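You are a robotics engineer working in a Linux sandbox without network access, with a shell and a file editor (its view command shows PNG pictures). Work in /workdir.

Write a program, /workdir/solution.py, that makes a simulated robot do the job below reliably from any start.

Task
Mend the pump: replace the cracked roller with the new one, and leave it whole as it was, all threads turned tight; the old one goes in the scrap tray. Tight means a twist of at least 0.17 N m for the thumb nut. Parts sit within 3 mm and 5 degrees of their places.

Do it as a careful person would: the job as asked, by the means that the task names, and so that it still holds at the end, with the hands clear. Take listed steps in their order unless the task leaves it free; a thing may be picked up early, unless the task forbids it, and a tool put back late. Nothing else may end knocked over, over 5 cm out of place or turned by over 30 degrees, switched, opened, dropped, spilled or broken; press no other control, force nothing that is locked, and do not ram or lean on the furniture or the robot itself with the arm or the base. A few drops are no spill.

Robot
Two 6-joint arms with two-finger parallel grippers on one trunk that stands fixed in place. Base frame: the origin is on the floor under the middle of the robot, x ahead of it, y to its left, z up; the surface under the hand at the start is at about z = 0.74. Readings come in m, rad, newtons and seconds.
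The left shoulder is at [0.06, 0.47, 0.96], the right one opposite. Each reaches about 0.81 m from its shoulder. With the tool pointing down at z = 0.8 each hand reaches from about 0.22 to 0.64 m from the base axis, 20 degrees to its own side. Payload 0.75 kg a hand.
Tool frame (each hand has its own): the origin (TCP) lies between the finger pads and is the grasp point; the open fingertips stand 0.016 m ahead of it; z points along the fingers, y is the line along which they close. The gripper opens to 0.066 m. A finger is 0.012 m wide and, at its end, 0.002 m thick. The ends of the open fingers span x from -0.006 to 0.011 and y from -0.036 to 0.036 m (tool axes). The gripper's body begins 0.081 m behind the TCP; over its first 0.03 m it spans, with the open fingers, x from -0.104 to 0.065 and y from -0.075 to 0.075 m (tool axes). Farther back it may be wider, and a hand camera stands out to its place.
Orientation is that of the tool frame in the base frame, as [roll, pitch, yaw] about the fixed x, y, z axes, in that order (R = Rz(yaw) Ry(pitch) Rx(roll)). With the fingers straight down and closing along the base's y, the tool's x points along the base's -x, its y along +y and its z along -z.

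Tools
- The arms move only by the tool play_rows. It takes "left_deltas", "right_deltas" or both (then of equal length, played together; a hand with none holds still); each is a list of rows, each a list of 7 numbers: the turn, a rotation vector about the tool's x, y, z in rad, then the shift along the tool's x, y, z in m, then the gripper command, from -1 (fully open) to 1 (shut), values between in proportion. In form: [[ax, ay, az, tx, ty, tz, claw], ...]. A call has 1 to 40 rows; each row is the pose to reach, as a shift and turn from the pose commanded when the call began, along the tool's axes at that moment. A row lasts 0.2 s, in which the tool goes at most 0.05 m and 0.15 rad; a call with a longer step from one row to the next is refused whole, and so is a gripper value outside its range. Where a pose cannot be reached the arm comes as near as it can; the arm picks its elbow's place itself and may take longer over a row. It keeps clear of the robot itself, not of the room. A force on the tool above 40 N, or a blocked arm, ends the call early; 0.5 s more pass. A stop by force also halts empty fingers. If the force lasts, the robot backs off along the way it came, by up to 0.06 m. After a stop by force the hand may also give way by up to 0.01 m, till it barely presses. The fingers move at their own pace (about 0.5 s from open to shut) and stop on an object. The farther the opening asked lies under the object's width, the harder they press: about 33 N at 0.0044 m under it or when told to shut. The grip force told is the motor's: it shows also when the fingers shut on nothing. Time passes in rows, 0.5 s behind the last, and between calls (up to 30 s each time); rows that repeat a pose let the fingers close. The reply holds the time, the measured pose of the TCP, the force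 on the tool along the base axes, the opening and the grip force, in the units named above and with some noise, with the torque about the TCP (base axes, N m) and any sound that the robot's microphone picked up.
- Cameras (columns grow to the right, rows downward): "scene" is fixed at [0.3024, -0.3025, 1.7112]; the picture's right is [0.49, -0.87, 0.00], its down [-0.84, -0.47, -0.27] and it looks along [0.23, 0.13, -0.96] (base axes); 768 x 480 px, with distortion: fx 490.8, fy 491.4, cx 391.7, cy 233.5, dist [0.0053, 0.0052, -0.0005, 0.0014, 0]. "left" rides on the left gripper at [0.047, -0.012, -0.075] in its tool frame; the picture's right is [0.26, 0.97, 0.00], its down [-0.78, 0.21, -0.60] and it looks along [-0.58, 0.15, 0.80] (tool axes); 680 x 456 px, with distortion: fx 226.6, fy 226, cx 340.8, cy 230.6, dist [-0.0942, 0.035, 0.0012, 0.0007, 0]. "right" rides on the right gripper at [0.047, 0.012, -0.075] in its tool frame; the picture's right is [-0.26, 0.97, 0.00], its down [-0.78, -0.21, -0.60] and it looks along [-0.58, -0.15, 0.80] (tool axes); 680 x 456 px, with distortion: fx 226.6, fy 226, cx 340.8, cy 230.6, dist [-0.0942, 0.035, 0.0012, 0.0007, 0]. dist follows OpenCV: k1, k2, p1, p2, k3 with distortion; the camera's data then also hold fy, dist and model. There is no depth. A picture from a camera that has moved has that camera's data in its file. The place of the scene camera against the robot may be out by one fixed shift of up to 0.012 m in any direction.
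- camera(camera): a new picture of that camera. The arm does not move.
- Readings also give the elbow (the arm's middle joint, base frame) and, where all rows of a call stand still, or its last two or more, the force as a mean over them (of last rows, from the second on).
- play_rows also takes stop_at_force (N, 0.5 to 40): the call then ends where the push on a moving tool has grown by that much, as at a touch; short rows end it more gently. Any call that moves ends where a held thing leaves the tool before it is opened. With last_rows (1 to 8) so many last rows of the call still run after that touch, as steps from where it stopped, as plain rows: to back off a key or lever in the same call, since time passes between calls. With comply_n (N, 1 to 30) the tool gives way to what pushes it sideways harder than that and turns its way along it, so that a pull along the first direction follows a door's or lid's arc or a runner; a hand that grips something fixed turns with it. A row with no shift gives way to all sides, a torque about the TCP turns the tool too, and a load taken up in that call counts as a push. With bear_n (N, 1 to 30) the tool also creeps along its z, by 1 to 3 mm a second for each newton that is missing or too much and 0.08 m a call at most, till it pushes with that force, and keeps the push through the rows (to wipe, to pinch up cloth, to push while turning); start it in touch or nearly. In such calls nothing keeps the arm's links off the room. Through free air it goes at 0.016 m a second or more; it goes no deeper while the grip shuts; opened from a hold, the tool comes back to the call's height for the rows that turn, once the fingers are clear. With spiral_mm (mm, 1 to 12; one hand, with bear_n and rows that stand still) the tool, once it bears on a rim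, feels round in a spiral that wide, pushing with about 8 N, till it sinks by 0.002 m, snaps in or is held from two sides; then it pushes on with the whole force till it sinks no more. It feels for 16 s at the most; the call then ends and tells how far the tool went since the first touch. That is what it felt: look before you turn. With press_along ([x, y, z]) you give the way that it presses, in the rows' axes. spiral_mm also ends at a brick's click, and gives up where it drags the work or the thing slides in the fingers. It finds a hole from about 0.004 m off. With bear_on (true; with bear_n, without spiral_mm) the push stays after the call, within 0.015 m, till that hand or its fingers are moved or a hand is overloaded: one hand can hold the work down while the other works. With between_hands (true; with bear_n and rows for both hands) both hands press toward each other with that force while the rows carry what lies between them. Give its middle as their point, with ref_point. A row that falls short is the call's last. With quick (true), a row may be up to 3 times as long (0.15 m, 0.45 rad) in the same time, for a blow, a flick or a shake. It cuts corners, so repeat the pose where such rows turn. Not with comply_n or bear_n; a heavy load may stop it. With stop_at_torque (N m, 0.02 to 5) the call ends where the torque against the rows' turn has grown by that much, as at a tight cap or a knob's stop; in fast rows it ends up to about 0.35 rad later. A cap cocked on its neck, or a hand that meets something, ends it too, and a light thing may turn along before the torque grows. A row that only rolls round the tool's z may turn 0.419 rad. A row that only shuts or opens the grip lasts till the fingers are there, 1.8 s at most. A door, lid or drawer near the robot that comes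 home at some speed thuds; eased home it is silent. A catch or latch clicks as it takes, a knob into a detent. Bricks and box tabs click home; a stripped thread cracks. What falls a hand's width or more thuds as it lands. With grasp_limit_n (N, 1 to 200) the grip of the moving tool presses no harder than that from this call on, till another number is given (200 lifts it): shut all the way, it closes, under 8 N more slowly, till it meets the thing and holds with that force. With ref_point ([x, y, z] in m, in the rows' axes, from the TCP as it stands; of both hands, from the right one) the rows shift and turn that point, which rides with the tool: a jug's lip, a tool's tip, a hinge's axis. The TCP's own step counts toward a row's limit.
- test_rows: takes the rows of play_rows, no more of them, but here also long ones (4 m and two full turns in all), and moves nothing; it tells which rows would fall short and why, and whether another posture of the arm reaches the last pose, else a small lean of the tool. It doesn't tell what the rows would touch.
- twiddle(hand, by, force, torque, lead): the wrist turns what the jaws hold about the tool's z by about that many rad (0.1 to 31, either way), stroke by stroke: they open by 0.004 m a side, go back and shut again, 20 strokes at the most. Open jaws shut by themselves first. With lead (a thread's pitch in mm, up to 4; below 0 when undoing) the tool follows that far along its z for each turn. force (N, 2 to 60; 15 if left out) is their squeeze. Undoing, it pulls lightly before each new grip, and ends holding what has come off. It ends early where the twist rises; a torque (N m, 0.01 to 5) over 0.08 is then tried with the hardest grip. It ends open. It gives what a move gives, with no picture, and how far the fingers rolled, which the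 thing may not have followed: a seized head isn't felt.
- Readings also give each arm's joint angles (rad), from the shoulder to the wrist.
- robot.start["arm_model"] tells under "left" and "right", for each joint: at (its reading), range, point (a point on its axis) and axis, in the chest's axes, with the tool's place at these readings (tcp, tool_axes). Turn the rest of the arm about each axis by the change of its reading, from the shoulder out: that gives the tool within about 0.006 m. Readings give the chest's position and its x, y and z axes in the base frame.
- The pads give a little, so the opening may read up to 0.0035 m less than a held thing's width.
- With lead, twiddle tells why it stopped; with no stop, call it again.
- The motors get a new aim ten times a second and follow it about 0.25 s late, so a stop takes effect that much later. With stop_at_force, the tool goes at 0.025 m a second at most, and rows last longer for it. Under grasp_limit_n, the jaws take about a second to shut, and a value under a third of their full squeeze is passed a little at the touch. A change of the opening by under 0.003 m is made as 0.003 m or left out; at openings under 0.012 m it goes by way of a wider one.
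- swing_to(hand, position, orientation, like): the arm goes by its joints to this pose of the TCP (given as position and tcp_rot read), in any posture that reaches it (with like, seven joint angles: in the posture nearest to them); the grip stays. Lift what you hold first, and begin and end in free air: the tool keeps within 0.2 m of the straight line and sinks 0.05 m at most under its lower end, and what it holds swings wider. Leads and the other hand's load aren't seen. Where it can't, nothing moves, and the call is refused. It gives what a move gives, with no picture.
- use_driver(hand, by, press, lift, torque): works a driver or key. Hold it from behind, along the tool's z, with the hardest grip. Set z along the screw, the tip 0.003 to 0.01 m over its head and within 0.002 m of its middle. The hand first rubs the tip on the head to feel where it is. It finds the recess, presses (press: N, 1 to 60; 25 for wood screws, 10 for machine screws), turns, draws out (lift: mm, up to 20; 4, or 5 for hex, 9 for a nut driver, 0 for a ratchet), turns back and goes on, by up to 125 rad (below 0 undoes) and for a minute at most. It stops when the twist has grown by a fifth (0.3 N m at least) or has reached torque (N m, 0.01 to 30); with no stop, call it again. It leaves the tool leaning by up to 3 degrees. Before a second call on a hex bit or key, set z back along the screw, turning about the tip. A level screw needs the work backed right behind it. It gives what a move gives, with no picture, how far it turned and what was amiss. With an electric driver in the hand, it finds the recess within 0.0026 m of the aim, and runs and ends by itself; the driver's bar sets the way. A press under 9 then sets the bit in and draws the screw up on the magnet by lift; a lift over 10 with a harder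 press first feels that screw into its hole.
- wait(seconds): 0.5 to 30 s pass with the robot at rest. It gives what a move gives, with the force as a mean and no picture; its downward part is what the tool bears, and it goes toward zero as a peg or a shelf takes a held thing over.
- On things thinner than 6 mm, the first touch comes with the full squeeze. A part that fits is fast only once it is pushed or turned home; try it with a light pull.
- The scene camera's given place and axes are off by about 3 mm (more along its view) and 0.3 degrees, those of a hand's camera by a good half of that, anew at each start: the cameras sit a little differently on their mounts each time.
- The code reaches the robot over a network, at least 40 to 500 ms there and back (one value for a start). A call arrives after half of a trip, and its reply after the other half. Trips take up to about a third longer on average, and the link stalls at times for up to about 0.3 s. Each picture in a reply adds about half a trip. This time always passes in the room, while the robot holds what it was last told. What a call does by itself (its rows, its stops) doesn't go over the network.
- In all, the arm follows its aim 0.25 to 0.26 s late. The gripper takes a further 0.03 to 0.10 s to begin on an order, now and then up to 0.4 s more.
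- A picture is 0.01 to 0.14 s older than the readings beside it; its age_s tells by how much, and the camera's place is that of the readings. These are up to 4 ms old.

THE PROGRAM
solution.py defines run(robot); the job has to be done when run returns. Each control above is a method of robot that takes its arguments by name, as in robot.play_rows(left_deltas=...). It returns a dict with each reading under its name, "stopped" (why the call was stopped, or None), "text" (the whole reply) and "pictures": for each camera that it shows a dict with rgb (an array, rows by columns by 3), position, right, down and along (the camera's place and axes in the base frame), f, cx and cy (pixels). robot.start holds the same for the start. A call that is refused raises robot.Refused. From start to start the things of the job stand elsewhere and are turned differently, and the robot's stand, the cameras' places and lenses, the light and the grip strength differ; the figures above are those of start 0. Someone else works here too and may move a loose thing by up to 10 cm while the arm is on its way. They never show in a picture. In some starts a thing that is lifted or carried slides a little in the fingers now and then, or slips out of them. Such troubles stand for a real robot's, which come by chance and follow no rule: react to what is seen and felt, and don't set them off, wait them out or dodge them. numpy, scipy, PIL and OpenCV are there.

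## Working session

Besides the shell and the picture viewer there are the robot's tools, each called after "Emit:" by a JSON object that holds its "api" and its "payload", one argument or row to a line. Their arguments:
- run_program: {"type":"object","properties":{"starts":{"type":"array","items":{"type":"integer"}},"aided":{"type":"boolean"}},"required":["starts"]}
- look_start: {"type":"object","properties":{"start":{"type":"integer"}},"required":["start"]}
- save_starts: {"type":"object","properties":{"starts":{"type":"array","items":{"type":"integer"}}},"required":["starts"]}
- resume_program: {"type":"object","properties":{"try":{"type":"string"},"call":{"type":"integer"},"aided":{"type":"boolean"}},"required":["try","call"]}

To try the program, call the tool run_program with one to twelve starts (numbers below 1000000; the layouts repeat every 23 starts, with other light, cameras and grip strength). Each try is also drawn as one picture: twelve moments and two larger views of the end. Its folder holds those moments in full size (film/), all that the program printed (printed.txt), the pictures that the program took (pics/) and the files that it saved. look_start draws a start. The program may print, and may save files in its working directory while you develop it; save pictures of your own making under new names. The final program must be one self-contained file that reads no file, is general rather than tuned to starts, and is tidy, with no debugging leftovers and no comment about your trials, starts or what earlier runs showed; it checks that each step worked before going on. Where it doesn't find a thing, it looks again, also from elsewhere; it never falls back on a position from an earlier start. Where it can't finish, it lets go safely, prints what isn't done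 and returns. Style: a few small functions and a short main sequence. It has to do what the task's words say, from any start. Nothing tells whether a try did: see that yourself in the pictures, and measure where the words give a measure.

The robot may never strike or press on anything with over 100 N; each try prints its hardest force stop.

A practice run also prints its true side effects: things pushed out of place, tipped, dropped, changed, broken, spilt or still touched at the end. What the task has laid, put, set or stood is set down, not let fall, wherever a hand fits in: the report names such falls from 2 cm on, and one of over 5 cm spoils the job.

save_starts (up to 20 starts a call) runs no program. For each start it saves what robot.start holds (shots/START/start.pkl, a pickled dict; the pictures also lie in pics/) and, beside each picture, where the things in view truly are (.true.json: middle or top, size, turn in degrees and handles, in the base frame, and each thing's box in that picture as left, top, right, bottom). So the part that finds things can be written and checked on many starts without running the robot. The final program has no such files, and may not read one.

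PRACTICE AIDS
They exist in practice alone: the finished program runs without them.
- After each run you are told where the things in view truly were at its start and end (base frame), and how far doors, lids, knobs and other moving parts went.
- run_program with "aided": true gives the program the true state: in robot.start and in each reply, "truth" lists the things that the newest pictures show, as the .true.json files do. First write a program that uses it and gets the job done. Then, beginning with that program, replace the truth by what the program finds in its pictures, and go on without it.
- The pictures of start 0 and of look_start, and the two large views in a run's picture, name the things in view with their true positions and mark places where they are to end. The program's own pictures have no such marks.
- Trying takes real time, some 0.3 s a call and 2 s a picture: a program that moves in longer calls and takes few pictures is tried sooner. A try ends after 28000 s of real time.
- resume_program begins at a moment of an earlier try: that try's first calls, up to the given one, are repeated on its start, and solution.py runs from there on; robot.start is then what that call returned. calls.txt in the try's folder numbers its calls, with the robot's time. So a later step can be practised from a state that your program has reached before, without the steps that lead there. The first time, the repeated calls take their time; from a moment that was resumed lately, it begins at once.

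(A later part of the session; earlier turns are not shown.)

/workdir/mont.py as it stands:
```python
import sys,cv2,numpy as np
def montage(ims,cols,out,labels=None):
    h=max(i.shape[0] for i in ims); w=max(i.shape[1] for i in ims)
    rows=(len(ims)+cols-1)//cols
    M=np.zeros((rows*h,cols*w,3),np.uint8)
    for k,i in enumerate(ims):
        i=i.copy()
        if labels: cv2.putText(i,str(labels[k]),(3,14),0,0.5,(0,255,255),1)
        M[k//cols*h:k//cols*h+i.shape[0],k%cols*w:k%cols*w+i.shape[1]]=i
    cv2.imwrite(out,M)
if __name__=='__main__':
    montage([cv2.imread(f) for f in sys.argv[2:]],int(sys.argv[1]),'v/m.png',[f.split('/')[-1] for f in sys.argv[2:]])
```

```bash
cd /workdir && cat src/d_hand.py src/z_run.py src/dbg.py b.sh
```

```text
# ---------------------------------------------------------------- the arms

class Hand:
    """One arm. Its pose is that of the fingertips, with the errors of the readings learnt from views of the pump."""

    JOINTS = [0, 1, 3, 4, 5, 6]
    TIPS = shift(z=0.013)  # from the TCP
    WRIST, REACH = 0.213, 0.65  # the fingertips' distance from the wrist, and from the shoulder without much lean

    def __init__(self, robot, side):
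        self.robot, self.side, self.sign = robot, side, 1 if side == "left" else -1
        model, chest = robot.start["arm_model"][side], np.array(robot.start["chest position"])
        self.zero, self.limits, points, axes = (np.array(model[key])[self.JOINTS] for key in ("at", "range", "point", "axis"))
        self.points, self.axes = points + chest, unit(axes)
        self.tool = frame(Rotation.from_matrix(np.transpose(model["tool_axes"])).as_matrix(), model["tcp"] + chest) @ self.TIPS
        self.errors = np.zeros(18)  # of the base, the joints and the tool
        self.doubt = np.diag(np.square([.012, .012, .002, .003, .003, .015] + [.01, .005, .007, .03, .03, .03]
                                       + [.001] * 3 + [.004] * 3))
        self.lag = np.array([[-.002, -.045, -.010, -.0015, -.0025, -.003], [.003, -.006, -.004, .0025, .004, .004]])
        self.read(robot.start)
        self.aim, self.width = self.chain(self.q)[0], OPEN
        self.mount = inv(self.aim) @ View(robot.start["pictures"][side]).pose
        self.calibrated, self.stance = False, None

    def chain(self, q):
        """Pose and Jacobian at these joint angles, as the robot reckons them."""
        pose, axes, points = np.eye(4), [], []
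        for axis, point, spin in zip(self.axes, self.points, rot(self.axes * (q - self.zero)[:, None])):
            axes.append(pose[:3, :3] @ axis)
            points.append(apply(pose, point))
            pose = pose @ frame(spin, point - spin @ point)
        pose = pose @ self.tool
        return pose, np.c_[np.cross(axes, pose[:3, 3] - np.array(points)), axes].T

    def true_chain(self, q):
        pose, jacobian = self.chain(q + self.errors[6:12])
        return moved(np.eye(4), self.errors[:6]) @ pose @ moved(np.eye(4), self.errors[12:]), jacobian

    def solve(self, chain, pose, q, joints=1, axes=1):
        for _ in range(40):
            reached, jacobian = chain(q)
            jacobian = (jacobian.T * axes).T * joints
            step = np.linalg.solve(jacobian.T @ jacobian + 1e-6 * np.eye(6), jacobian.T @ gap(pose, reached))
            q = np.clip(q + step / max(1, abs(step).max() / 0.3), self.limits[:, 0] + 0.02, self.limits[:, 1] - 0.02)
            if abs(step).max() < 1e-5:
                break
        return q

    def angles(self, pose):
        heading = self.heading(pose)
        roll = wrap(heading - bearing(pose[:, 1]) + np.pi / 2)
        return self.solve(self.true_chain, pose, np.array([-self.sign * heading, 0.4, 1.4, 0, 1.2, -self.sign * roll]))

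    def offset(self, q, way, yaw=0.0):
        """Joint angles a little way from q. Waist and elbow stay put, as they are too coarse for fine work."""
        pose = moved(self.true_chain(q)[0], np.r_[way, 0, 0, yaw])
        return self.solve(self.true_chain, pose, q, [0, 1, 0, 1, 1, 1], [1, 1, 1, 0, 0, 1])

    @property
    def pose(self):
        return self.true_chain(self.q)[0]

    @property
    def shoulder(self):
        return moved(np.eye(4), self.errors[:6]) @ shift(*self.points[1])

    def heading(self, pose):
        return bearing((pose - self.shoulder)[:, 3])

    def leaned(self, pose):
        """The pose, leaned as far as the arm needs to reach it with a bent elbow."""
        for _ in range(100):
            back = self.shoulder[:3, 3] - apply(pose, -UP * self.WRIST)
            if norm(back) < 0.565 + 0.045 * min(tilt(pose), 0.5):
                break
            pose = moved(pose, np.r_[0, 0, 0, 0.01 * unit(np.cross(back, pose[:3, 2]))])
        return pose

    def learn(self, pose, spread):
        """Kalman step on the reading errors, from a pose that the camera measured. False if it is past belief."""
        reckoned, jacobian = self.true_chain(self.q)
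        effect = np.c_[carry(frame(place=-reckoned[:3, 3])), jacobian, carry(frame(reckoned[:3, :3]))]
        creep = np.r_[pose[1, 3], -pose[0, 3], 0, 0, 0, 1, np.zeros(12)] * 0.005  # the pump may have turned a little
        self.doubt += np.outer(creep, creep) + np.diag(np.square([6e-4, 6e-4, 2e-4, 0, 0, 0] + [5e-4] * 3 + [2e-3] * 3 + [0] * 6))
        miss, weight = gap(pose, reckoned), inv(effect @ self.doubt @ effect.T + spread)
        print('chi', int(miss @ weight @ miss))  # DBG
        if miss @ weight @ miss > 80:
            return False
        gain = self.doubt @ effect.T @ weight
        self.errors += gain @ miss
        self.doubt -= gain @ effect @ self.doubt
        return True

    def read(self, reply):
        get = lambda name: np.array(reply[f"{self.side}_{name}"])
        told = frame(Rotation.from_euler("xyz", get("tcp_rot")).as_matrix(), get("position")) @ self.TIPS
        q = get("joint angles")[self.JOINTS]
        pose, jacobian = self.chain(q)
        weighted = jacobian.T * [100, 100, 100, 1, 1, 1]
        self.q = q + np.linalg.solve(weighted @ jacobian + np.eye(6), weighted @ gap(told, pose))
        self.opening, self.twist = float(get("opening")), get("moment") @ (UP - told[:3, 2]) / 2
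        self.reply, self.force, self.moment = reply, get("ft_force"), get("moment")  # DBG

    def look(self):
        view = View(self.robot.camera(camera=self.side)["pictures"][self.side])
        view.pose = self.pose @ self.mount
        return view

    def fingers(self):
        return placed(finger_shape(self.opening), self.pose, used=False)

    def see_fingers(self):
        """Find out where the camera sits against the fingertips."""
        view, shape = self.look(), finger_shape(self.opening)
        pose, quality, _ = view.fit(shape, view.search(shape, self.pose, [], 0.006, 0.001), [], [0.005] * 3 + [1e-4] * 3)
        print(self.side, 'fingers', mm(gap(inv(self.pose) @ pose, shift())), round(quality, 2)); show(view, placed(shape, pose), 'fingers')  # DBG
        if quality > 0.5:
            self.mount = inv(pose) @ view.pose

    def swing(self, pose):
        """Go to a pose that is told in full, so that the aim is known from here on."""
        tcp = pose @ inv(self.TIPS)
        angles = Rotation.from_matrix(tcp[:3, :3]).as_euler("xyz")
        self.read(self.robot.swing_to(hand=self.side, position=tcp[:3, 3].tolist(), orientation=angles.tolist()))
        self.aim = pose

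    def play(self, rows, **options):
        """Play rows of turn, shift and opening."""
        rows = np.array(rows, float)
        self.aim = self.aim @ inv(self.TIPS) @ frame(rot(rows[-1, :3]), rows[-1, 3:6]) @ self.TIPS
        self.width, rows[:, 6] = rows[-1, 6], 1 - 2 * rows[:, 6] / OPEN
        reply = self.robot.play_rows(**{f"{self.side}_deltas": rows.tolist()}, **options)
        self.read(reply)
        if reply["stopped"] or "out of reach" in reply["text"]:
            self.aim = self.chain(self.q)[0]
            raise Trouble(reply["stopped"] or "the place is out of reach")

    def rows_needed(self, start, end, metres, radians):
        pace = np.array([self.chain(q)[1] @ (end - start) for q in np.linspace(start, end, 3)])
        return int(max(norm(pace[:, :3], axis=1).max() / metres, norm(pace[:, 3:], axis=1).max() / radians)) + 1

    def go(self, *stations, speed=0.12, free=True, haste=1, **options):
        """Go through joint angles. Each joint's aim leads by what its friction holds back, which is learnt in free air."""
        q, aims = self.q, [self.solve(self.chain, self.aim, self.q)]
        lead = aims[0] - q
        for station in stations:
            way, count = station - q, self.rows_needed(q, station, 0.2 * speed, 0.1 * haste)
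            for _ in range(count):
                q = q + way / count
                lead += (np.where(way > 0, self.lag[1], self.lag[0]) - lead) * np.minimum(abs(way) / count / 0.002, 1)
                aims += list(np.linspace(aims[-1], q + lead, self.rows_needed(aims[-1], q + lead, 0.045, 0.14 * haste) + 1)[1:])
        lead[1] = self.lag[:, 1].mean()  # else the shoulder creeps on
        aims = [self.chain(aim)[0] for aim in aims + [aims[-1], aims[-1], q + lead]]
        for first in range(0, len(aims), 40):
            steps = [self.TIPS @ inv(self.aim) @ aim @ inv(self.TIPS) for aim in aims[first:first + 40]]
            self.play([[*rotvec(step), *step[:3, 3], self.width] for step in steps], quick=haste > 1, **options)
        MOVES.append((self.side, q, way, lead, self.q, free, speed))  # DBG
        if free and abs(way[1]) > 0.002:
            self.lag[int(way[1] > 0), 1] += np.clip(0.6 * (q - self.q)[1], -0.008, 0.008)

    def slide(self, way, yaw=0.0, free=True):
        self.go(self.offset(self.q, way, yaw), speed=0.04, free=free)

    def settle(self, pose, tolerance, height_tolerance=0.0025):
        """Close in on a pose near by, urging the joints on where they stick, and growing less choosy."""
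        miss, urge = gap(pose, self.pose), 0
        for allowed in tolerance + 0.0002 * np.arange(-3, 7).clip(0) ** 2:
            print('    miss', mm(miss))  # DBG
            way = miss[:3] * [1, 1, abs(miss[2]) > height_tolerance]
            if norm(way) < allowed and abs(miss[5]) < 12 * allowed:
                return
            self.slide(way + urge * unit(way), miss[5])
            before, miss = miss, gap(pose, self.pose)
            urge = urge + 0.0006 if norm((miss - before)[:3]) < 0.0003 else 0
        raise Trouble("something is in the fingers' way")

    def above(self, pose):
        return self.angles(self.leaned(shift(z=TRAVEL - pose[2, 3]) @ pose))

    def hover(self, pose, height=0.025):
        """Travel to a place from which the shoulder can lower the tool to this pose."""
        q = self.angles(self.leaned(pose))
        self.go(self.above(self.pose), self.above(pose), self.offset(q, UP * (height + 0.02)), self.offset(q, UP * height))

    def rise(self):
        self.go(self.above(self.pose))
        self.swing(self.aim)

    def park(self):
        if self.pose[2, 3] < TRAVEL - 0.01:
            self.go(self.above(self.pose))
        self.swing(shift(0.33, 0.48 * self.sign, 0.96) @ downward(0))

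    def grip(self, width):
        self.play([[0] * 6 + [width]] * 2, grasp_limit_n=HARD)

    def take_stance(self):
        """Get ready to turn an upright thing. Gives how far the hand can turn either way.

        A hand that is nearly upright just rolls its wrist. One that leans has to swing round the thing, and leans more for that."""
        lean = tilt(self.pose)
        self.stance = None if lean < 0.12 else self.pose @ turn(y=-0.12)
        return 2.8 if self.stance is None else np.arccos(lean / (lean + 0.12))

    def wind(self, place, angle, width, force=HARD):
        """Set the fingers' opening, then turn about a place to this angle, clockwise from the stance."""
        if self.stance is None:
            by = angle + self.sign * self.solve(self.chain, self.aim, self.q)[5]
            self.play([[0, 0, step, 0, 0, 0, width] for step in np.linspace(0, by, int(abs(by) / 0.41) + 2)], grasp_limit_n=force)
        else:
            now, self.width = wrap(bearing(self.stance[:, 1]) - bearing(self.pose[:, 1])), width
            steps = np.linspace(now, angle, int(abs(angle - now) / 0.27) + 2)[1:]
            stations = [self.angles(frame(rot(-UP * step) @ self.stance[:3, :3], place)) for step in steps]
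            self.go(*stations, free=width > 0, haste=3, grasp_limit_n=force)


def run(robot):
    robot = Counting(robot)  # DBG
    job = Job(robot)
    steps = list(job.steps())
    if RESUME: job = restore(robot._r, RESUME[0]); steps = list(job.steps())[RESUME[1]:]  # DBG
    while steps and job.attempt(*steps[0][1:]):
        steps.pop(0)
        checkpoint(job, str(16 - len(steps)))  # DBG
        if 16 - len(steps) == STOP: break  # DBG
    with suppress(Trouble, robot.Refused):
        if steps:
            job.recover()
        job.hand.park()
    print("Not done: " + "; ".join(step[0] for step in steps) + "." if steps else "The pump is mended.")
    dump(LOG, 'log.pkl'); dump(MOVES, 'moves.pkl')  # DBG
import pickle
np.set_printoptions(suppress=True,linewidth=200,precision=4)
_N=[0]
def mm(e): return str(np.round(np.array(e[:3])*1e3,1))+str(np.round(np.degrees(e[3:]),1))
def show(view,shape,tag,k=2):
    im=(255*(np.clip(cv2.resize(view.image[...,::-1],None,fx=k,fy=k,interpolation=cv2.INTER_CUBIC),0,255)/255.)**0.7).astype(np.uint8)
    if shape:
        for p in (view.pixels(flat(view.outline(shape)[0]))+.5)*k-.5: cv2.circle(im,tuple(np.rint(p).astype(int)),1,(0,255,0),-1)
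    _N[0]+=1
    if tag: cv2.imwrite(f'd{_N[0]:03d}_{tag}.jpg',im)
    return im
def truth(robot,names=None):
    if 'truth' not in robot.start: return
    r=robot.camera(camera='scene')
    for o in r.get('truth',[]):
        if 'centre' in o and (names is None or any(n in o['name'] for n in names)): print('   T',o['name'],o['centre'],o['yaw'],o['tilt'],end=';')
    print()
def extra(r): return [l for l in r['text'].split('\n') if not l.startswith(('left_','right_','chest'))]
def state(h,tag=''): print(tag,'t',h.reply['clock'],'p',np.round(h.pose[:3,3]*1e3,1),'op',h.opening,'F',h.force,'M',h.moment,'gf',h.reply[h.side+'_finger_force'],[l for l in extra(h.reply)[1:] if 'joints allow' not in l])
def heading(h,p): return bearing(np.array(p[:2])-h.points[1][:2])
def pump_truth(t):
    T={o['name']:o for o in t}; c=T['pump cover']['centre']
    return shift(c[0],c[1],0.74)@turn(z=np.radians(T['pump cover']['yaw']))
class Counting:
    def __init__(s,robot,n=0): TOFILE.append(1); s._r,s.n,s.start,s.Refused=robot,n,robot.start,robot.Refused
    def __getattr__(s,name):
        f=getattr(s._r,name)
        def call(**kw):
            if name=='play_rows' and DROP and DROP[0].load is DROP[1]:
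                key=next(k for k in kw if 'deltas' in k); rows=np.array(kw[key])
                way=np.cumsum(norm(np.diff(np.r_[np.zeros((1,3)),rows[:,3:6]],axis=0),axis=1))
                if way[-1]>DROP[2]:
                    k=np.searchsorted(way,DROP[2]); rows=rows[:k+3]; rows[k:,6]=1-2*(DROP[0].hand.opening+.012)/OPEN
                    print('! DROP',DROP[1].name); DROP.clear()
                    f(**{key:rows.tolist()}); r=f(**{key:[[0]*6+[1]]*3}); s.n+=2; s.last=r
                    return {**r,'stopped':'injected drop'}
                DROP[2]-=way[-1]
            r=f(**kw); s.n+=1; s.last=r
            return r
        return call
LOG=[]
DROP=[]
RESUME=None
STOP=99
MOVES=[]
import io
class _P(pickle.Pickler):
    def persistent_id(s,o):
        if isinstance(o,Counting): return 'robot'
        if isinstance(o,type) and o.__name__ in ('Job','Hand','Part','View','Thing'): return o.__name__
class _U(pickle.Unpickler):
    def persistent_load(s,i): return s.robot if i=='robot' else globals()[i]
def dump(o,path):
    with open(path,'wb') as f: _P(f).dump(o)
def load(path,robot=None):
    u=_U(open(path,'rb')); u.robot=robot; return u.load()
def checkpoint(job,name):
    dump((job,job.robot.n),f'ck_{name}.pkl')
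    print('== CHECKPOINT',name,'call',job.robot.n,'t',job.hand.reply['clock'])
def restore(robot,path):
    r=Counting(robot); job,r.n=load(path,r); r.last=robot.start
    job.cover.shape=COVER
    return job

import builtins,os
def print(*a,**k):
    if not TOFILE: return builtins.print(*a,**k)
    with open('dbg.txt','a') as f: builtins.print(*a,file=f,**k)
    if a and str(a[0]).startswith(('Trouble','Not done','The pump','!')): builtins.print(*a,**k)
TOFILE=[]
#!/bin/bash
# usage: b.sh [extra python line]   (debug build)
cd /workdir; cat src/[a-f]_*.py src/dbg.py > lib.py; (cat lib.py; if [ -f "$1" ]; then cat $1; else cat src/z_run.py; echo "$1"; fi) > solution.py; python -c "import ast;ast.parse(open('solution.py').read())"
```

```bash
cd /workdir && ls runs | tail -30; ls runs/037_start232 | head -50; head -80 runs/037_start232/dbg.txt; cat runs/037_start232/printed.txt
```

```text
036_start133
036_start136
036_start137
037_start230
037_start231
037_start232
037_start234
037_start235
037_start236
037_start238
037_start239
037_start240
037_start241
037_start242
037_start243
038_start234
038_start242
038_start243
039_start300
039_start301
039_start302
039_start303
039_start304
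039_start305
039_start306
039_start307
039_start308
039_start309
039_start311
039_start312
calls.txt
ck_1.pkl
ck_2.pkl
d001_fingers.jpg
d002_fingers.jpg
d003_find.jpg
d004_find.jpg
d005_find.jpg
d006_find.jpg
d007_find.jpg
d008_find.jpg
d009_find.jpg
d010_find.jpg
d011_find.jpg
d012_find.jpg
d013_find.jpg
d014_find.jpg
d015_find.jpg
d016_new.jpg
d017_new.jpg
d018_new.jpg
d019_new.jpg
d020_new.jpg
d021_new.jpg
d022_new.jpg
d023_new.jpg
d024_find.jpg
d025_thu.jpg
d026_thu.jpg
d027_thu.jpg
d028_thu.jpg
d029_thu.jpg
d030_thu.jpg
d031_thu.jpg
d032_thu.jpg
d033_thu.jpg
d034_thu.jpg
d035_thu.jpg
d036_thu.jpg
d037_thu.jpg
d038_thu.jpg
d039_thu.jpg
d040_thu.jpg
d041_thu.jpg
d042_thu.jpg
d043_thu.jpg
d044_thu.jpg
d045_thu.jpg
d046_thu.jpg
d047_thu.jpg
left fingers [ 1.2 -0.4  1. ][ 0. -0. -0.] 0.94
right fingers [ 0.4 -0.6 -0.8][-0. -0.  0.] 1.0
 find pump 4 0.3 [680.6 642.2 742.3][  0.    0.  164.8]
 find pump 2 0.43 [669.6  23.9 740.5][ -0.  -0. 175.]
 find pump 0 0 0
 find pump 0 0 0
 find pump 2 0.67 [ 521.  -108.8  739. ][ 0.  -0.2 62.9]
 find pump 2 0.46 [538.3 -92.7 740. ][  0.   -0.  152.6]
 find pump 0 0 0
 find pump 0 0 0
 find pump 3 0.69 [ 531.3 -111.1  735.7][-0.   0.  66.7]
 find pump 2 0.76 [ 527.8 -107.5  740.3][ 0.  -0.1 60.2]
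PUMP [ 527.8 -107.5  740. ][ 0.   0.  60.2]
 find scrap tray 1 0.89 [ 519.4 -387.7  740.4][-0.   0.  72.8]
== CHECKPOINT 1 call 28 t 59.2
  sight [18.2  4.9 -0.7][-0.2  1.6 -3.2] 0.95 chi 7
 find new roller 1 1.0 [480.5 224.6 751. ][81.  46.5 46.5]
 find new roller 1 0.91 [480.2 224.8 751.1][81.  46.4 46.4]
  measure new roller [-2.2 -2.6 -0.4][-0.4 -1.1 -0.9] 0.78
    miss [ -3.4  -2.9 -25.2][-0.3 -0.8 -1.4]
    miss [-0.   0.7  0.8][ 0.5 -1.8 -0.1]
gripped t 81.6 p [490.  214.1 747.2] op 0.0204 F [ 3.  -1.7 -0.6] M [-0.06 -0.05 -0.01] gf 33.0 []
  measure new roller [-0.1 -0.8 -0.3][0.1 0.2 0.6] 0.8
  measure new roller [ 0.1  0.1 -0. ][-0.5 -0.   0.5] 0.79
down t 95.5 p [329.7  -1.1 748.6] op 0.0204 F [-0.3  0.4  5.4] M [0.36 0.22 0.03] gf 33.0 []
[-0.2 -1.   1. ][-0.7 -0.2  0.7]
  measure new roller [2.8 0.4 0.5][ 0.2  0.  -0.9] 0.91
  measure new roller [-4.9 -0.1 -1.8][ 0.2  0.7 -0.7] 0.71
    miss [ -6.    1.5 -30.4][-0.4  0.1 -0.6]
    miss [ 0.  -0.2 -1.5][ 0.3 -0.7 -0.1]
gripped t 115.9 p [327.9  -2.  750.4] op 0.0204 F [ 3.3 -4.9 -0.8] M [ 0.08 -0.02  0.04] gf 32.9 []
  measure new roller [-0.   0.4  0.4][0.2 0.  0.6] 0.77
  measure new roller [-0.1 -0.4 -1. ][ 0.2 -0.3 -0. ] 0.8
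down t 132.3 p [333.   -3.7 752.9] op 0.0204 F [-0.2 -0.4  1.2] M [-0.33  0.15 -0.04] gf 33.1 []
[ 0.4 -3.4 -1.4][-0.2 -0.6 -0.1]
  measure new roller [0.7 0.6 0.7][ 0.2 -0.1 -0. ] 0.77
  sight [13.4 -1.9  3.6][ 3.6  1.6 -1.7] 0.94 chi 7
 find new roller 2 0.97 [338.9  -5.5 739.1][ 0.  -0.  30.7]
== CHECKPOINT 2 call 66 t 152.0
  sight [ 3.6 -2.3 -1.1][0.1 0.3 0. ] 0.95 chi 6
    miss [ -3.5   2.  -25.7][-0.9  0.8  0.3]
    miss [1.  1.6 2.1][-0.1 -1.7  0.1]
    miss [0.6 1.1 2.1][-0.3 -1.6  0.1]
    miss [0.5 0.5 2.1][-0.6 -1.6  0.1]
  measure thumb nut [-1.8  0.1  1.9][ 0.1 -0.2 -0.1] 0.9
    miss [-6.9  3.6  5.9][0. 0. 0.]
    miss [-6.9  3.6  5.9][0. 0. 0.]
    miss [-1.7  0.5  4.4][-0.7 -1.4 -0.7]
    miss [-0.5  0.1  2.9][-0.9 -1.8 -0.2]
stroke -0.40 twist 0.06 t 171.1 p [553.6 -51.2 859.8] op 0.0236 F [ 0.3  4.2 -0.3] M [-0.17 -0.39 -0.03] gf 32.5 []
[(0.86, -118.0)]
  measure thumb nut [-2.9  2.9 -1.2][-0.  0. -0.] 0.71
    miss [-3.3  2.1 -6.9][0. 0. 0.]
    miss [-3.3  2.1 -6.9][0. 0. 0.]
    miss [ 0.8 -2.5 -4.5][-1.  -0.9 -0.2]
    miss [ 0.5 -0.1 -0.6][-0.3 -0.9  0.3]
stroke -0.74 twist 0.05 t 180.7 p [553.1 -53.  860. ] op 0.0242 F [-2.  -0.6  0.5] M [-0.12  0.19  0.09] gf 8.3 []
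[(0.86, -77.0)]
  measure thumb nut [-0.2 -0.1  0.6][ 0.  -0.1  0. ] 0.75
    miss [ 1.4  0.3 -2. ][0. 0. 0.]
stroke -0.74 twist 0.04 t 187.4 p [552.4 -53.4 863.8] op 0.0242 F [-17.7 -11.9  -0.8] M [ 0.06 -0.08  0.03] gf 9.5 []
[(0.86, 8.0)]
  measure thumb nut [-0.6  0.3  0.4][ 0.  -0.1 -0. ] 0.74
    miss [0.8 1.1 0.7][0. 0. 0.]
stroke -0.74 twist -0.00 t 193.9 p [552.3 -54.3 859.8] op 0.024 F [-11.1  -6.9   0.5] M [-0.08 -0.04 -0.01] gf 8.8 []
[(0.861, 95.0)]
  measure thumb nut [-0.4  0.1  0.2][ 0.1 -0.1 -0. ] 0.74
    miss [1.1 1.6 0.3][0. 0. 0.]
stroke -0.74 twist 0.05 t 200.6 p [552.4 -54.6 860. ] op 0.024 F [-10.2  -7.7   0.2] M [-0.05  0.17  0.08] gf 10.0 []
[(0.861, -175.0)]
  measure thumb nut [-0.2 -0.3  0.2][ 0.1 -0.1  0. ] 0.69
    miss [-0.3  1.5  1.8][0. 0. 0.]
stroke -0.74 twist -0.09 t 207.1 p [552.2 -53.4 858.8] op 0.0244 F [-13.1  -7.2  -0.4] M [ 0.14 -0.38 -0.17] gf 8.5 []
[(0.861, -85.0)]
  measure thumb nut [-0.1  0.1  0.3][ 0.  -0.1  0.1] 0.74
    miss [ 1.2 -0.   1.5][0. 0. 0.]
stroke -0.74 twist 0.02 t 213.5 p [552.3 -53.5 860.2] op 0.0244 F [-4.  -2.5 -0.5] M [-0.07  0.14  0.05] gf 10.5 []
[(0.861, 4.0)]
  measure thumb nut [0.1 0.  0.2][ 0.1 -0.1  0.1] 0.71
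    miss [2.  0.7 1.1][0. 0. 0.]
Trouble: the thumb nut is not where it should be.
Trouble: the fingers lost the thumb nut.
Trouble: the fingers lost the thumb nut.
Trouble: stopped in row 9 (right hand): the force on the tool passed its limit at 40 N (the readings are from after the stop); the commanded pose is now the measured one.
Not done: take off the thumb nut; take off the thumb nut; take off the cover; take off the bridge; tell which roller is cracked; put it in the scrap tray; mount the new roller; mount the bridge; mount the cover; set a thumb nut on; turn it tight; set a thumb nut on; turn it tight; check the scrap tray.
```

```bash
cd /workdir && cat t22.py; echo ------; cat t27.py; echo ------; cat t28.py; echo -----; cat t29.py; echo ----; cat t11.py; echo ----; cat e22.py; cat m.sh v.sh sub.py; ls shots | wc -l
```

```text
from t7 import *
class R:
    Refused=Exception
for s in range(23):
    R.start=pickle.load(open(f'shots/{s}/start.pkl','rb')); T=things(s); job=Job(R); job.pump.pose=pump_truth(T.values())
    c=T['cracked roller']['centre']; job.old.seat=shift(np.sign(apply(inv(job.pump.pose),c)[0])*PIN_X/1000,0,.066)
    h=job.nearest(job.pump.pose); out=f'{s} {h.side} '
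    for part,play in ((job.cover,0),(job.bridge,0),(job.old,.6),(job.old,.25)):
        part.play=play; p=job.seat(part); t=p@part.grasp(h,p)
        out+=f"| {part.name[:4]} r{apart(h.shoulder,p):.3f} off{np.degrees(wrap(h.heading(p)-bearing(p[:,0]),np.pi)):.0f} lean{np.degrees(tilt(t)):.0f} side{np.degrees(t[2,1]):.0f} "
    print(out)
------
from lib import *
import glob
from mont import montage
def samples():
    for f in sorted(glob.glob('runs/*/samples.pkl')):
        for k,s in enumerate(load(f)): yield (f[14:17]+f'.{k}',*s)
def mk(raw,pose,*_): v=View(raw); v.pose=pose; return v
if __name__=='__main__':
    ims=[];lab=[]
    for tag,name,frm,pump,mounted,seat,views in samples():
        T={tuple(o['centre']):o for v in views for o in v[3] if name in o['name']}
        L=[((apply(inv(pump),o['centre'])*1e3).round().tolist(),round(o['yaw']-np.degrees(bearing(pump[:,0]))),o['tilt']) for o in T.values()]
        print(tag,name,L)
        if tag in '301.0 302.3 302.4 304.2 306.2 308.1 308.3 309.0 309.2 311.2 312.0 312.2'.split():
            ims.append(show(mk(*views[0]),None,'',1)[0:360,100:580]); lab.append(tag+name)
    montage(ims,4,'v/m.png',lab)
------
from t27 import *
import time,sys
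from multiprocessing import Pool
class R: Refused=Exception; start=pickle.load(open('shots/0/start.pkl','rb'))
job=Job(R); P={p.name:p for p in job.things}
def table_tone(v):
    t=v.tones(BENCH); return np.median(t[t[...,2]>=np.nanquantile(t[...,2],.6)],axis=0)
def work(s):
    tag,name,frm,pump,mounted,seat,views=s; part=P[name]; t0=time.process_time()
    V=[mk(*v) for v in views[:3]]; H=[v[2] for v in views[:3]]
    v=V[0]; others=H[0]
    starts=[pump@seat]
    if name=='cover':
        for a in np.arange(-.75,.8,.25):
            rest=shift(z=.105)@turn(x=a)@shift(z=-.026)
            starts.append(v.search(placed(part.shape,rest),pump,others,.05,.0025,np.linspace(-.4,.4,13))@rest)
    else:
      for z in (.0633,.085,.111):
        for rest in part.rests:
            starts.append(v.search(placed(part.shape,rest),pump@shift(z=z),[],.075,.0025,np.arange(0,np.pi,.005/part.radius) if not(part.play and abs(rest[2,2])>.9) else [0])@rest)
    res=[]
    for p in starts:
        qs=[]
        for k,(w,o) in enumerate(zip(V+V,H+H)):
            p,q,_=w.fit(part.shape,p,o,[.006]*3+[.15]*3 if k<3 else [.001]*3+[.03]*3,WIDE[1:] if k<3 else WIDE[3:]); qs.append(q)
        pts=apply(p,part.shape[0][0]*.7+.3*part.shape[0][0].mean(0))[None]
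        al=np.exp(-np.square((v.tones(pts)-table_tone(v)-part.tone)/part.spread).sum(2)/2)
        res.append((np.mean(qs[3:]),np.nanmean(al),p))
    f=lambda r:f"{r[0]:.2f}/{r[1]:.2f}{(apply(inv(pump)@r[2],UP*part.height/2)*1e3).round().astype(int).tolist()}t{np.degrees(np.arccos(r[2][2,2])):.0f}"
    T={tuple(o['centre']):o for v in views for o in v[3] if name in o['name']}
    L=[((apply(inv(pump),o['centre'])*1e3).round().astype(int).tolist(),o['tilt']) for o in T.values()]
    return f"{tag} {name} {L} {time.process_time()-t0:.0f}s\n      seat {f(res[0])} | "+'  '.join(f(r) for r in sorted(res[1:],key=lambda r:-r[0])[:4])
if __name__=='__main__':
    S=list(samples())
    with Pool(4) as p:
        for l in p.imap(work,S): print(l,flush=True)
-----
from t27 import *
from t11 import views as lv
from t9 import crop
body=NUT[0]
N2=[body,(cylinder(7,0,4.7),0,UNUSED),*ends(3.3,0,17.7,2,DARK)]
N3=N2+[(disc(7,0)[::-1],2,EITHER)]
N4=[body,(cylinder(7,0,4.7),1,DARK),*ends(3.3,0,17.7,2,DARK)]
def both(v,place,others):
    out=''
    for sh in (NUT,N2,N4):
        t=Thing('n',sh,(0,0,0),4); R=t.rests; q=[]
        for r in R:
            t.rests=[r]; q.append(v.match(t,place,others)[1])
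        out+=str(np.round(q,2))
    return out
ims=[]
for tag,name,frm,pump,mounted,seat,views in samples():
    if tag not in ('309.1','309.2','311.0','311.1','311.2','304.2'): continue
    T={tuple(o['centre']):o for v in views for o in v[3] if 'nut' in o['name'] and .74<o['centre'][2]<.76}
    for c,o in T.items():
        for w in views[:3]:
            v=mk(*w); px=v.project(np.array(c))
            if v.shows(px):
                print(tag,o['tilt'],round(norm(v.pose[:3,3]-c),2),both(v,[c[0],c[1],TABLE],w[2])); ims.append(crop(v,[(np.array([c]*3),0,0)],4,200,200))
for run in ('037_start230','037_start238','037_start240','037_start242','036_start130','036_start137','036_start122','037_start234'):
    for name,n,v,likely,pose,others,tr,pump in lv(run):
        if name=='find thumb nut' and pose is not None:
            print(run,n,round(norm(v.pose[:3,3]-pose[:3,3]),2),both(v,[*pose[:2,3],TABLE],others)); ims.append(crop(v,[(np.array([pose[:3,3]+UP*.009]*3),0,0)],4,200,200))
montage(ims,9,'v/m.png')
----
from lib import *
def views(run):
    for name,n,raw,vp,likely,pose,others,*rest in load(f'runs/{run}/log.pkl'):
        v=View(raw); v.pose=vp; yield (name,n,v,likely,pose,others,*rest)
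if __name__=='__main__':
  for run,ns,c in (('025_start0',(15,10,14),None),('025_start4',(5,9),None)):
    for name,n,v,likely,pose,others in views(run):
        if n not in ns: continue
        g=BENCH+UP*.02; t=v.tones(g); tb=np.median(t[t[...,2]>=np.nanquantile(t[...,2],.6)],axis=0)
        p={15:(.332,-.003),9:(.627,.116)}.get(n) or pose[:2,3]
        d=norm(BENCH[...,:2]-p,axis=2)
        print(run,n,'table',tb.round(2),'ring',np.nanmedian(t[(d>.02)&(d<.035)]-tb,axis=0).round(2),'in',np.nanquantile(t[d<.012]-tb,[.25,.5,.75],axis=0).T.round(2).tolist())
----
TRIES=3
def run(robot):
    rng=np.random.default_rng(int(robot.start['pictures']['scene']['rgb'].sum()))
    robot=Counting(robot); job=Job(robot); job.look_round(); job.attempt(job.lay_ready); SAMPLES=[]
    def sample(part,step,lo=0.,hi=.13):
        DROP[:]=job,part,rng.uniform(lo,hi); d=DROP[2]
        try: step(part)
        except Trouble as t: print('!',t)
        if DROP: print('! no drop'); DROP.clear(); job.recover(); return
        job.recover()
        if part in job.mounted: job.mounted.remove(part)
        h=job.hand; views=[]
        for dx,dy in ((0,0),(-.05,.05),(-.05,-.05)):
            job.face(shift(*apply(turn(z=h.heading(job.pump.pose)),[dx,dy,0]))@job.pump.pose)
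            try: v=job.sight()
            except Trouble: v=h.look()
            views.append((v.raw,v.pose,job.hiding(),robot.last['truth']))
        v=job.overview(); views.append((v.raw,v.pose,[],robot.last['truth']))
        SAMPLES.append((part.name,part.pose,job.pump.pose,[(p.name,p.seat.copy()) for p in job.mounted],part.seat.copy(),views))
        T=[o for o in robot.last['truth'] if o['name']==part.name]
        print('! sample',part.name,round(d,3),'from',mm(gap(inv(job.pump.pose)@part.pose,shift()))[:22],'to',[((apply(inv(job.pump.pose),o['centre'])*1e3).round().tolist(),o['tilt']) for o in T])
        dump(SAMPLES,'samples.pkl')
    for n in job.nuts: sample(n,job.take_off)
    if rng.random()<.4:
        sample(job.cover,job.take_off)
    elif job.attempt(job.take_off,job.cover):
        if rng.random()<.4:
            sample(job.bridge,job.take_off)
        elif job.attempt(job.take_off,job.bridge):
            job.spot_crack()
            def over(p):
                job.fetch(p,job.seat(p)); DROP[2]=9; job.hand.hover(job.seat(p)@job.held,p.rise+.02); DROP[2]=rng.uniform(0,.13); job.set_aside()
            sample(job.old,lambda p:job.scrap())
            sample(job.new,over,9,9)
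            sample(job.bridge,over,9,9)
    dump(LOG, 'log.pkl'); dump(MOVES, 'moves.pkl')
#!/bin/bash
# m.sh run cols scale n1 n2 ...
cd /workdir; r=$1; c=$2; s=$3; shift 3; f=""; for n in "$@"; do f="$f $(ls runs/$r/d$(printf %03d $n)_*)"; done
python mont.py $c $f; python -c "
import cv2; im=cv2.imread('v/m.png'); cv2.imwrite('v/m.png',cv2.resize(im,None,fx=$s,fy=$s,interpolation=cv2.INTER_AREA))"
#!/bin/bash
# v.sh run from to : condensed log between checkpoints
sed -n "/CHECKPOINT $2 /,/CHECKPOINT $3 /p" $(ls /workdir/runs/$1/dbg.txt /workdir/runs/$1/printed.txt 2>/dev/null | head -1) | grep -v "^   T " | sed -E 's/(miss|press) (\[[^]]*\])\[[^]]*\]/\1 \2/; s/ M \[[^]]*\]//; s/; the commanded pose is now the measured one//; s/ +/ /g; s/\[ /[/g; s/ \[\]$//' | awk '{ if ($1=="miss") printf "%s", substr($0,6); else printf "\n%s", $0 }' | cut -c1-230
def sub(p,*pairs):
    s=open(p).read()
    for a,b in pairs:
        assert s.count(a)>=1,(p,a)
        s=s.replace(a,b)
    open(p,'w').write(s)
43
```

```bash
cd /workdir && sed -n 80,200p runs/037_start232/dbg.txt | cut -c1-260; ./m.sh 037_start232 4 0.35 3 4 5 6 7 8 9 10 11 12 13 14
```

```text
    miss [2.  0.7 1.1][0. 0. 0.]
stroke -0.74 twist -0.07 t 219.9 p [552.  -55.5 861.2] op 0.0244 F [-22.5 -18.4  -1.6] M [ 0.17 -0.2  -0.11] gf 8.0 []
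[(0.862, 91.0)]
  measure thumb nut [0.1 0.2 0.1][ 0.1 -0.   0.1] 0.72
    miss [2.  2.4 0.5][0. 0. 0.]
    miss [2.  2.4 0.5][0. 0. 0.]
    miss [-1.3 -2.  -1.1][-1.4  1.   0.3]
    miss [-0.4 -0.4 -1.4][-0.7  0.6 -0. ]
stroke -0.74 twist -0.04 t 229.6 p [552.7 -50.7 865.2] op 0.0246 F [-15.8 -10.8  -0.6] M [ 0.3  -0.23 -0.08] gf 8.2 []
[(0.862, 176.0)]
  measure thumb nut [-0.1 -0.2  0.3][ 0.  -0.1  0.1] 0.68
    miss [1.  1.  1.6][0. 0. 0.]
stroke -0.74 twist -0.10 t 235.9 p [552.2 -54.5 862.5] op 0.0242 F [-16.1 -11.8  -7. ] M [ 0.03  0.01 -0.1 ] gf 7.8 []
[(0.862, -95.0)]
  measure thumb nut [0.1 0.3 0.2][ 0.  -0.1  0.1] 0.69
    miss [0.2 1.  2. ][0. 0. 0.]
stroke -0.74 twist -0.07 t 242.3 p [552.1 -53.1 860.7] op 0.0242 F [-24.7 -17.4  -2.4] M [ 0.2  -0.26 -0.12] gf 8.6 []
[(0.862, -15.0)]
  measure thumb nut [-0.4 -0.2  0.1][ 0.  -0.1  0.1] 0.8
    miss [ 0.9  0.6 -0.1][0. 0. 0.]
stroke -0.74 twist 0.08 t 248.5 p [552.2 -53.5 862.5] op 0.0238 F [ 0.1 -0.6  0.4] M [-0.2   0.08  0.09] gf 9.3 []
[(0.862, 71.0)]
  measure thumb nut [0.2 0.3 0.5][-0.  -0.1 -0. ] 0.85
    miss [ 1.1 -1.2 -3.4][0. 0. 0.]
stroke -0.74 twist 0.02 t 255.3 p [551.9 -51.3 865.7] op 0.024 F [ 4.3  4.3 -0.5] M [-0.24  0.01  0.02] gf 9.7 []
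[(0.863, 159.0)]
  measure thumb nut [-0.7  0.3 -0.1][-0.  -0.2 -0.1] 0.88
    miss [-1.3  0.  -6.2][0. 0. 0.]
    miss [-1.3  0.  -6.2][0. 0. 0.]
    miss [ 0.5 -0.4  1.3][ 0.3 -0.7  0. ]
stroke -0.74 twist -0.13 t 263.2 p [551.5 -51.8 860.9] op 0.0242 F [-16.2 -10.9  -1.8] M [ 0.29 -0.27 -0.18] gf 9.5 []
[(0.863, -110.0)]
  measure thumb nut [ 0.1 -0.1  0.6][ 0.  -0.1  0. ] 0.81
    miss [ 2.2 -0.6 -0.7][0. 0. 0.]
stroke -0.74 twist -0.05 t 269.8 p [551.7 -54.2 863.3] op 0.0238 F [-1.9 -2.7  0.7] M [-0.15 -0.05 -0.06] gf 9.1 []
[(0.863, -24.0)]
  measure thumb nut [-0.2  0.1  0.2][ 0.  -0.1  0.1] 0.8
    miss [ 1.3  0.1 -0.5][0. 0. 0.]
stroke -0.74 twist -0.01 t 277.0 p [551.2 -53.5 865.4] op 0.024 F [-22.2 -16.7  -2.8] M [ 0.26 -0.31 -0.07] gf 10.0 []
[(0.863, 57.0)]
  measure thumb nut [0.  0.1 0.1][ 0.  -0.1  0.1] 0.68
    miss [2.4 0.2 0.6][0. 0. 0.]
stroke -0.74 twist -0.11 t 283.5 p [551.  -54.  863.6] op 0.024 F [-13.7 -10.7   0.5] M [ 0.23 -0.2  -0.15] gf 9.6 []
[(0.864, 142.0)]
  measure thumb nut [0.  0.  0.2][ 0.  -0.1  0.2] 0.8
    miss [ 0.7  0.1 -0.1][0. 0. 0.]
stroke -0.74 twist 0.04 t 289.9 p [551.5 -52.  863.9] op 0.0246 F [4.1 3.5 0.4] M [-0.19 -0.12  0.01] gf 8.5 []
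[(0.864, -132.0)]
  measure thumb nut [-0.3 -0.1  0. ][ 0.1 -0.1 -0. ] 0.7
    miss [ 1.  -1.7  0. ][0. 0. 0.]
stroke -0.74 twist -0.11 t 296.4 p [551.1 -52.3 863.3] op 0.0244 F [-25.1 -19.7  -4. ] M [ 0.19 -0.21 -0.15] gf 8.5 []
[(0.864, -47.0)]
  measure thumb nut [0.1 0.1 0.5][ 0.  -0.1 -0.1] 0.89
    miss [-0.3 -1.2 -5.8][0. 0. 0.]
    miss [-0.3 -1.2 -5.8][0. 0. 0.]
    miss [2.3 2.1 3.4][ 0.9 -0.8  0.2]
    miss [-0.2 -0.2  3.1][ 0.3 -0.1  0.1]
stroke -0.74 twist 0.04 t 306.1 p [551.2 -53.2 860. ] op 0.024 F [ 0.8  0.1 -0.2] M [-0.1  -0.02  0.04] gf 8.0 []
[(0.864, 38.0)]
  measure thumb nut [-0.2 -0.  -0.1][ 0.  -0.1  0.1] 0.68
    miss [1.7 0.9 2.3][0. 0. 0.]
stroke -0.74 twist 0.09 t 312.5 p [551.  -53.9 862.2] op 0.0238 F [-1.6 -1.8  0.6] M [-0.08  0.11  0.11] gf 8.8 []
[(0.865, 120.0)]
  measure thumb nut [ 0.2 -0.2  0.3][-0.  -0.1  0.1] 0.85
    miss [ 0.6 -2.6 -6.3][0. 0. 0.]
    miss [ 0.6 -2.6 -6.3][0. 0. 0.]
    miss [3.4 2.3 5.9][ 1.9 -1.   0.4]
    miss [1.8 1.9 6. ][ 1.9 -0.6  0.1]
    miss [2.7 2.4 3.6][ 1.8 -0.6  0.1]
    miss [0.7 1.1 0.1][1.  0.3 0.1]
stroke -0.74 twist -0.02 t 325.3 p [550.9 -52.8 864.5] op 0.024 F [-17.9 -10.2  -2.8] M [ 0.1  -0.46 -0.11] gf 9.2 []
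[(0.865, -155.0)]
  measure thumb nut [-0.2  0.1  0.4][ 0.  -0.1  0.1] 0.83
    miss [ 1.2  0.2 -2.5][0. 0. 0.]
stroke -0.74 twist 0.00 t 331.8 p [551.  -54.1 869.2] op 0.024 F [-0.9 -0.9 -0.5] M [-0.21  0.11  0.02] gf 8.8 []
[(0.865, -67.0)]
  measure thumb nut [0.  0.1 0.3][ 0.1 -0.1  0. ] 0.79
    miss [ 1.   0.2 -2.3][0. 0. 0.]
stroke -0.74 twist 0.03 t 338.2 p [550.8 -51.1 870.6] op 0.024 F [11.4  7.5 -0.3] M [-0.04  0.19  0.07] gf 9.9 []
[(0.865, 9.0)]
  measure thumb nut [-0.8  0.4  0.4][ 0.  -0.2  0.1] 0.87
    miss [ 0.4  0.1 -4. ][0. 0. 0.]
    miss [ 0.4  0.1 -4. ][0. 0. 0.]
    miss [-0.4 -0.3 -2. ][-0.1  0.1  0.2]
stroke -0.74 twist -0.02 t 346.4 p [550.7 -50.8 867.1] op 0.0244 F [-15.4 -10.1  -0.4] M [-0.02 -0.33 -0.09] gf 8.8 []
[(0.866, 95.0)]
  measure thumb nut [ 0.4 -0.   0.3][-0.  -0.1 -0.1] 0.87
    miss [1.1 0.1 1.2][0. 0. 0.]
stroke -0.55 twist 0.01 t 352.3 p [550.5 -52.5 864. ] op 0.024 F [5.5 4.1 0. ] M [-0.15 -0.03  0.  ] gf 7.5 []
[(0.866, -178.0)]
  measure thumb nut [-0.2 -0.2  0.3][-0.1 -0.1  0.1] 0.88
    miss [ 0.7 -0.1 -0.5][0. 0. 0.]
stroke -0.55 twist -0.04 t 358.5 p [550.1 -52.  868.7] op 0.0242 F [-14.3 -11.5  -4. ] M [ 0.25 -0.15 -0.06] gf 7.6 []
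[(0.866, -118.0)]
  measure thumb nut [-0.1 -0.1 -0. ][-0.  -0.2 -0.1] 0.89
    miss [ 1.7  0.5 -0.6][0. 0. 0.]
stroke -0.55 twist -0.01 t 364.5 p [549.9 -52.9 868.4] op 0.024 F [-9.9 -7.8  0. ] M [ 0.17 -0.16 -0.03] gf 8.0 []
[(0.866, -50.0)]
  measure thumb nut [-0.3 -0.2 -0.1][ 0.1 -0.1 -0.1] 0.89
    miss [1.2 0.8 2.7][0. 0. 0.]
stroke -0.55 twist -0.06 t 370.7 p [549.8 -52.6 866.8] op 0.0244 F [-12.9 -11.2  -3.9] M [ 0.25 -0.2  -0.09] gf 8.7 []
[(0.866, 14.0)]
  sight [ 7.3 -4.4 -0.6][-0.   0.1 -3.4] 0.88 chi 111
PUMP [ 523.7 -104.6  740. ][ 0.   0.  63.6]
  measure thumb nut [-12.5 -16.    0.8][ 3.6  0.  -0.9] 0.36
Trouble: the thumb nut is not where it should be.
trouble t 375.3 p [549.3 -51.4 904.4] op 0.0382 F [8.8 7.1 0.5] M [-0.13  0.12  0.01] gf 0.1 []
   T dosing pump housing [0.503, -0.102, 0.801] -115.0 0;   T pump roller [0.516, -0.089, 0.82] -115.0 0;   T new roller [0.322, -0.004, 0.754] -109.0 180;   T roller bridge [0.509, -0.105, 0.84] -115.0 0;   T pump cover [0.509, -0.104, 0.841] -115.0 0;   T th
 find pump 4 0.31 [681.4 642.  742.5][  0.    0.  165.4]
 find pump 3 0.37 [722.3   8.1 739.4][  0.   -0.  138.2]
 find pump 1 0.33 [743.1 625.3 739.6][  0.   -0.  140.3]
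 find pump 0 0 0
 find pump 2 0.92 [ 523.7 -104.3  739.7][ 0.2 -0.5 63.9]
PUMP [ 523.7 -104.3  740. ][ 0.   0.  63.9]
  sight [-0.1  0.8 -0.5][0.1 0.2 0.4] 0.88 chi 1
    miss [  0.8  -0.9 -24.9][-0.9  0.9 -0.2]
    miss [0.6 0.6 0.3][ 0.4  0.1 -0.2]
  measure thumb nut [-15.2 -14.2   1.7][-4.4 -0.9 -0.3] 0.29
    miss [ 1.2 -0.6 -1.3][0. 0. 0.]
stroke -0.40 twist 0.03 t 429.1 p [549.1 -49.8 868.3] op 0.0 F [-3.4 -1.7 -0.1] M [-0.15  0.1   0.03] gf 23.9 []
[]
```

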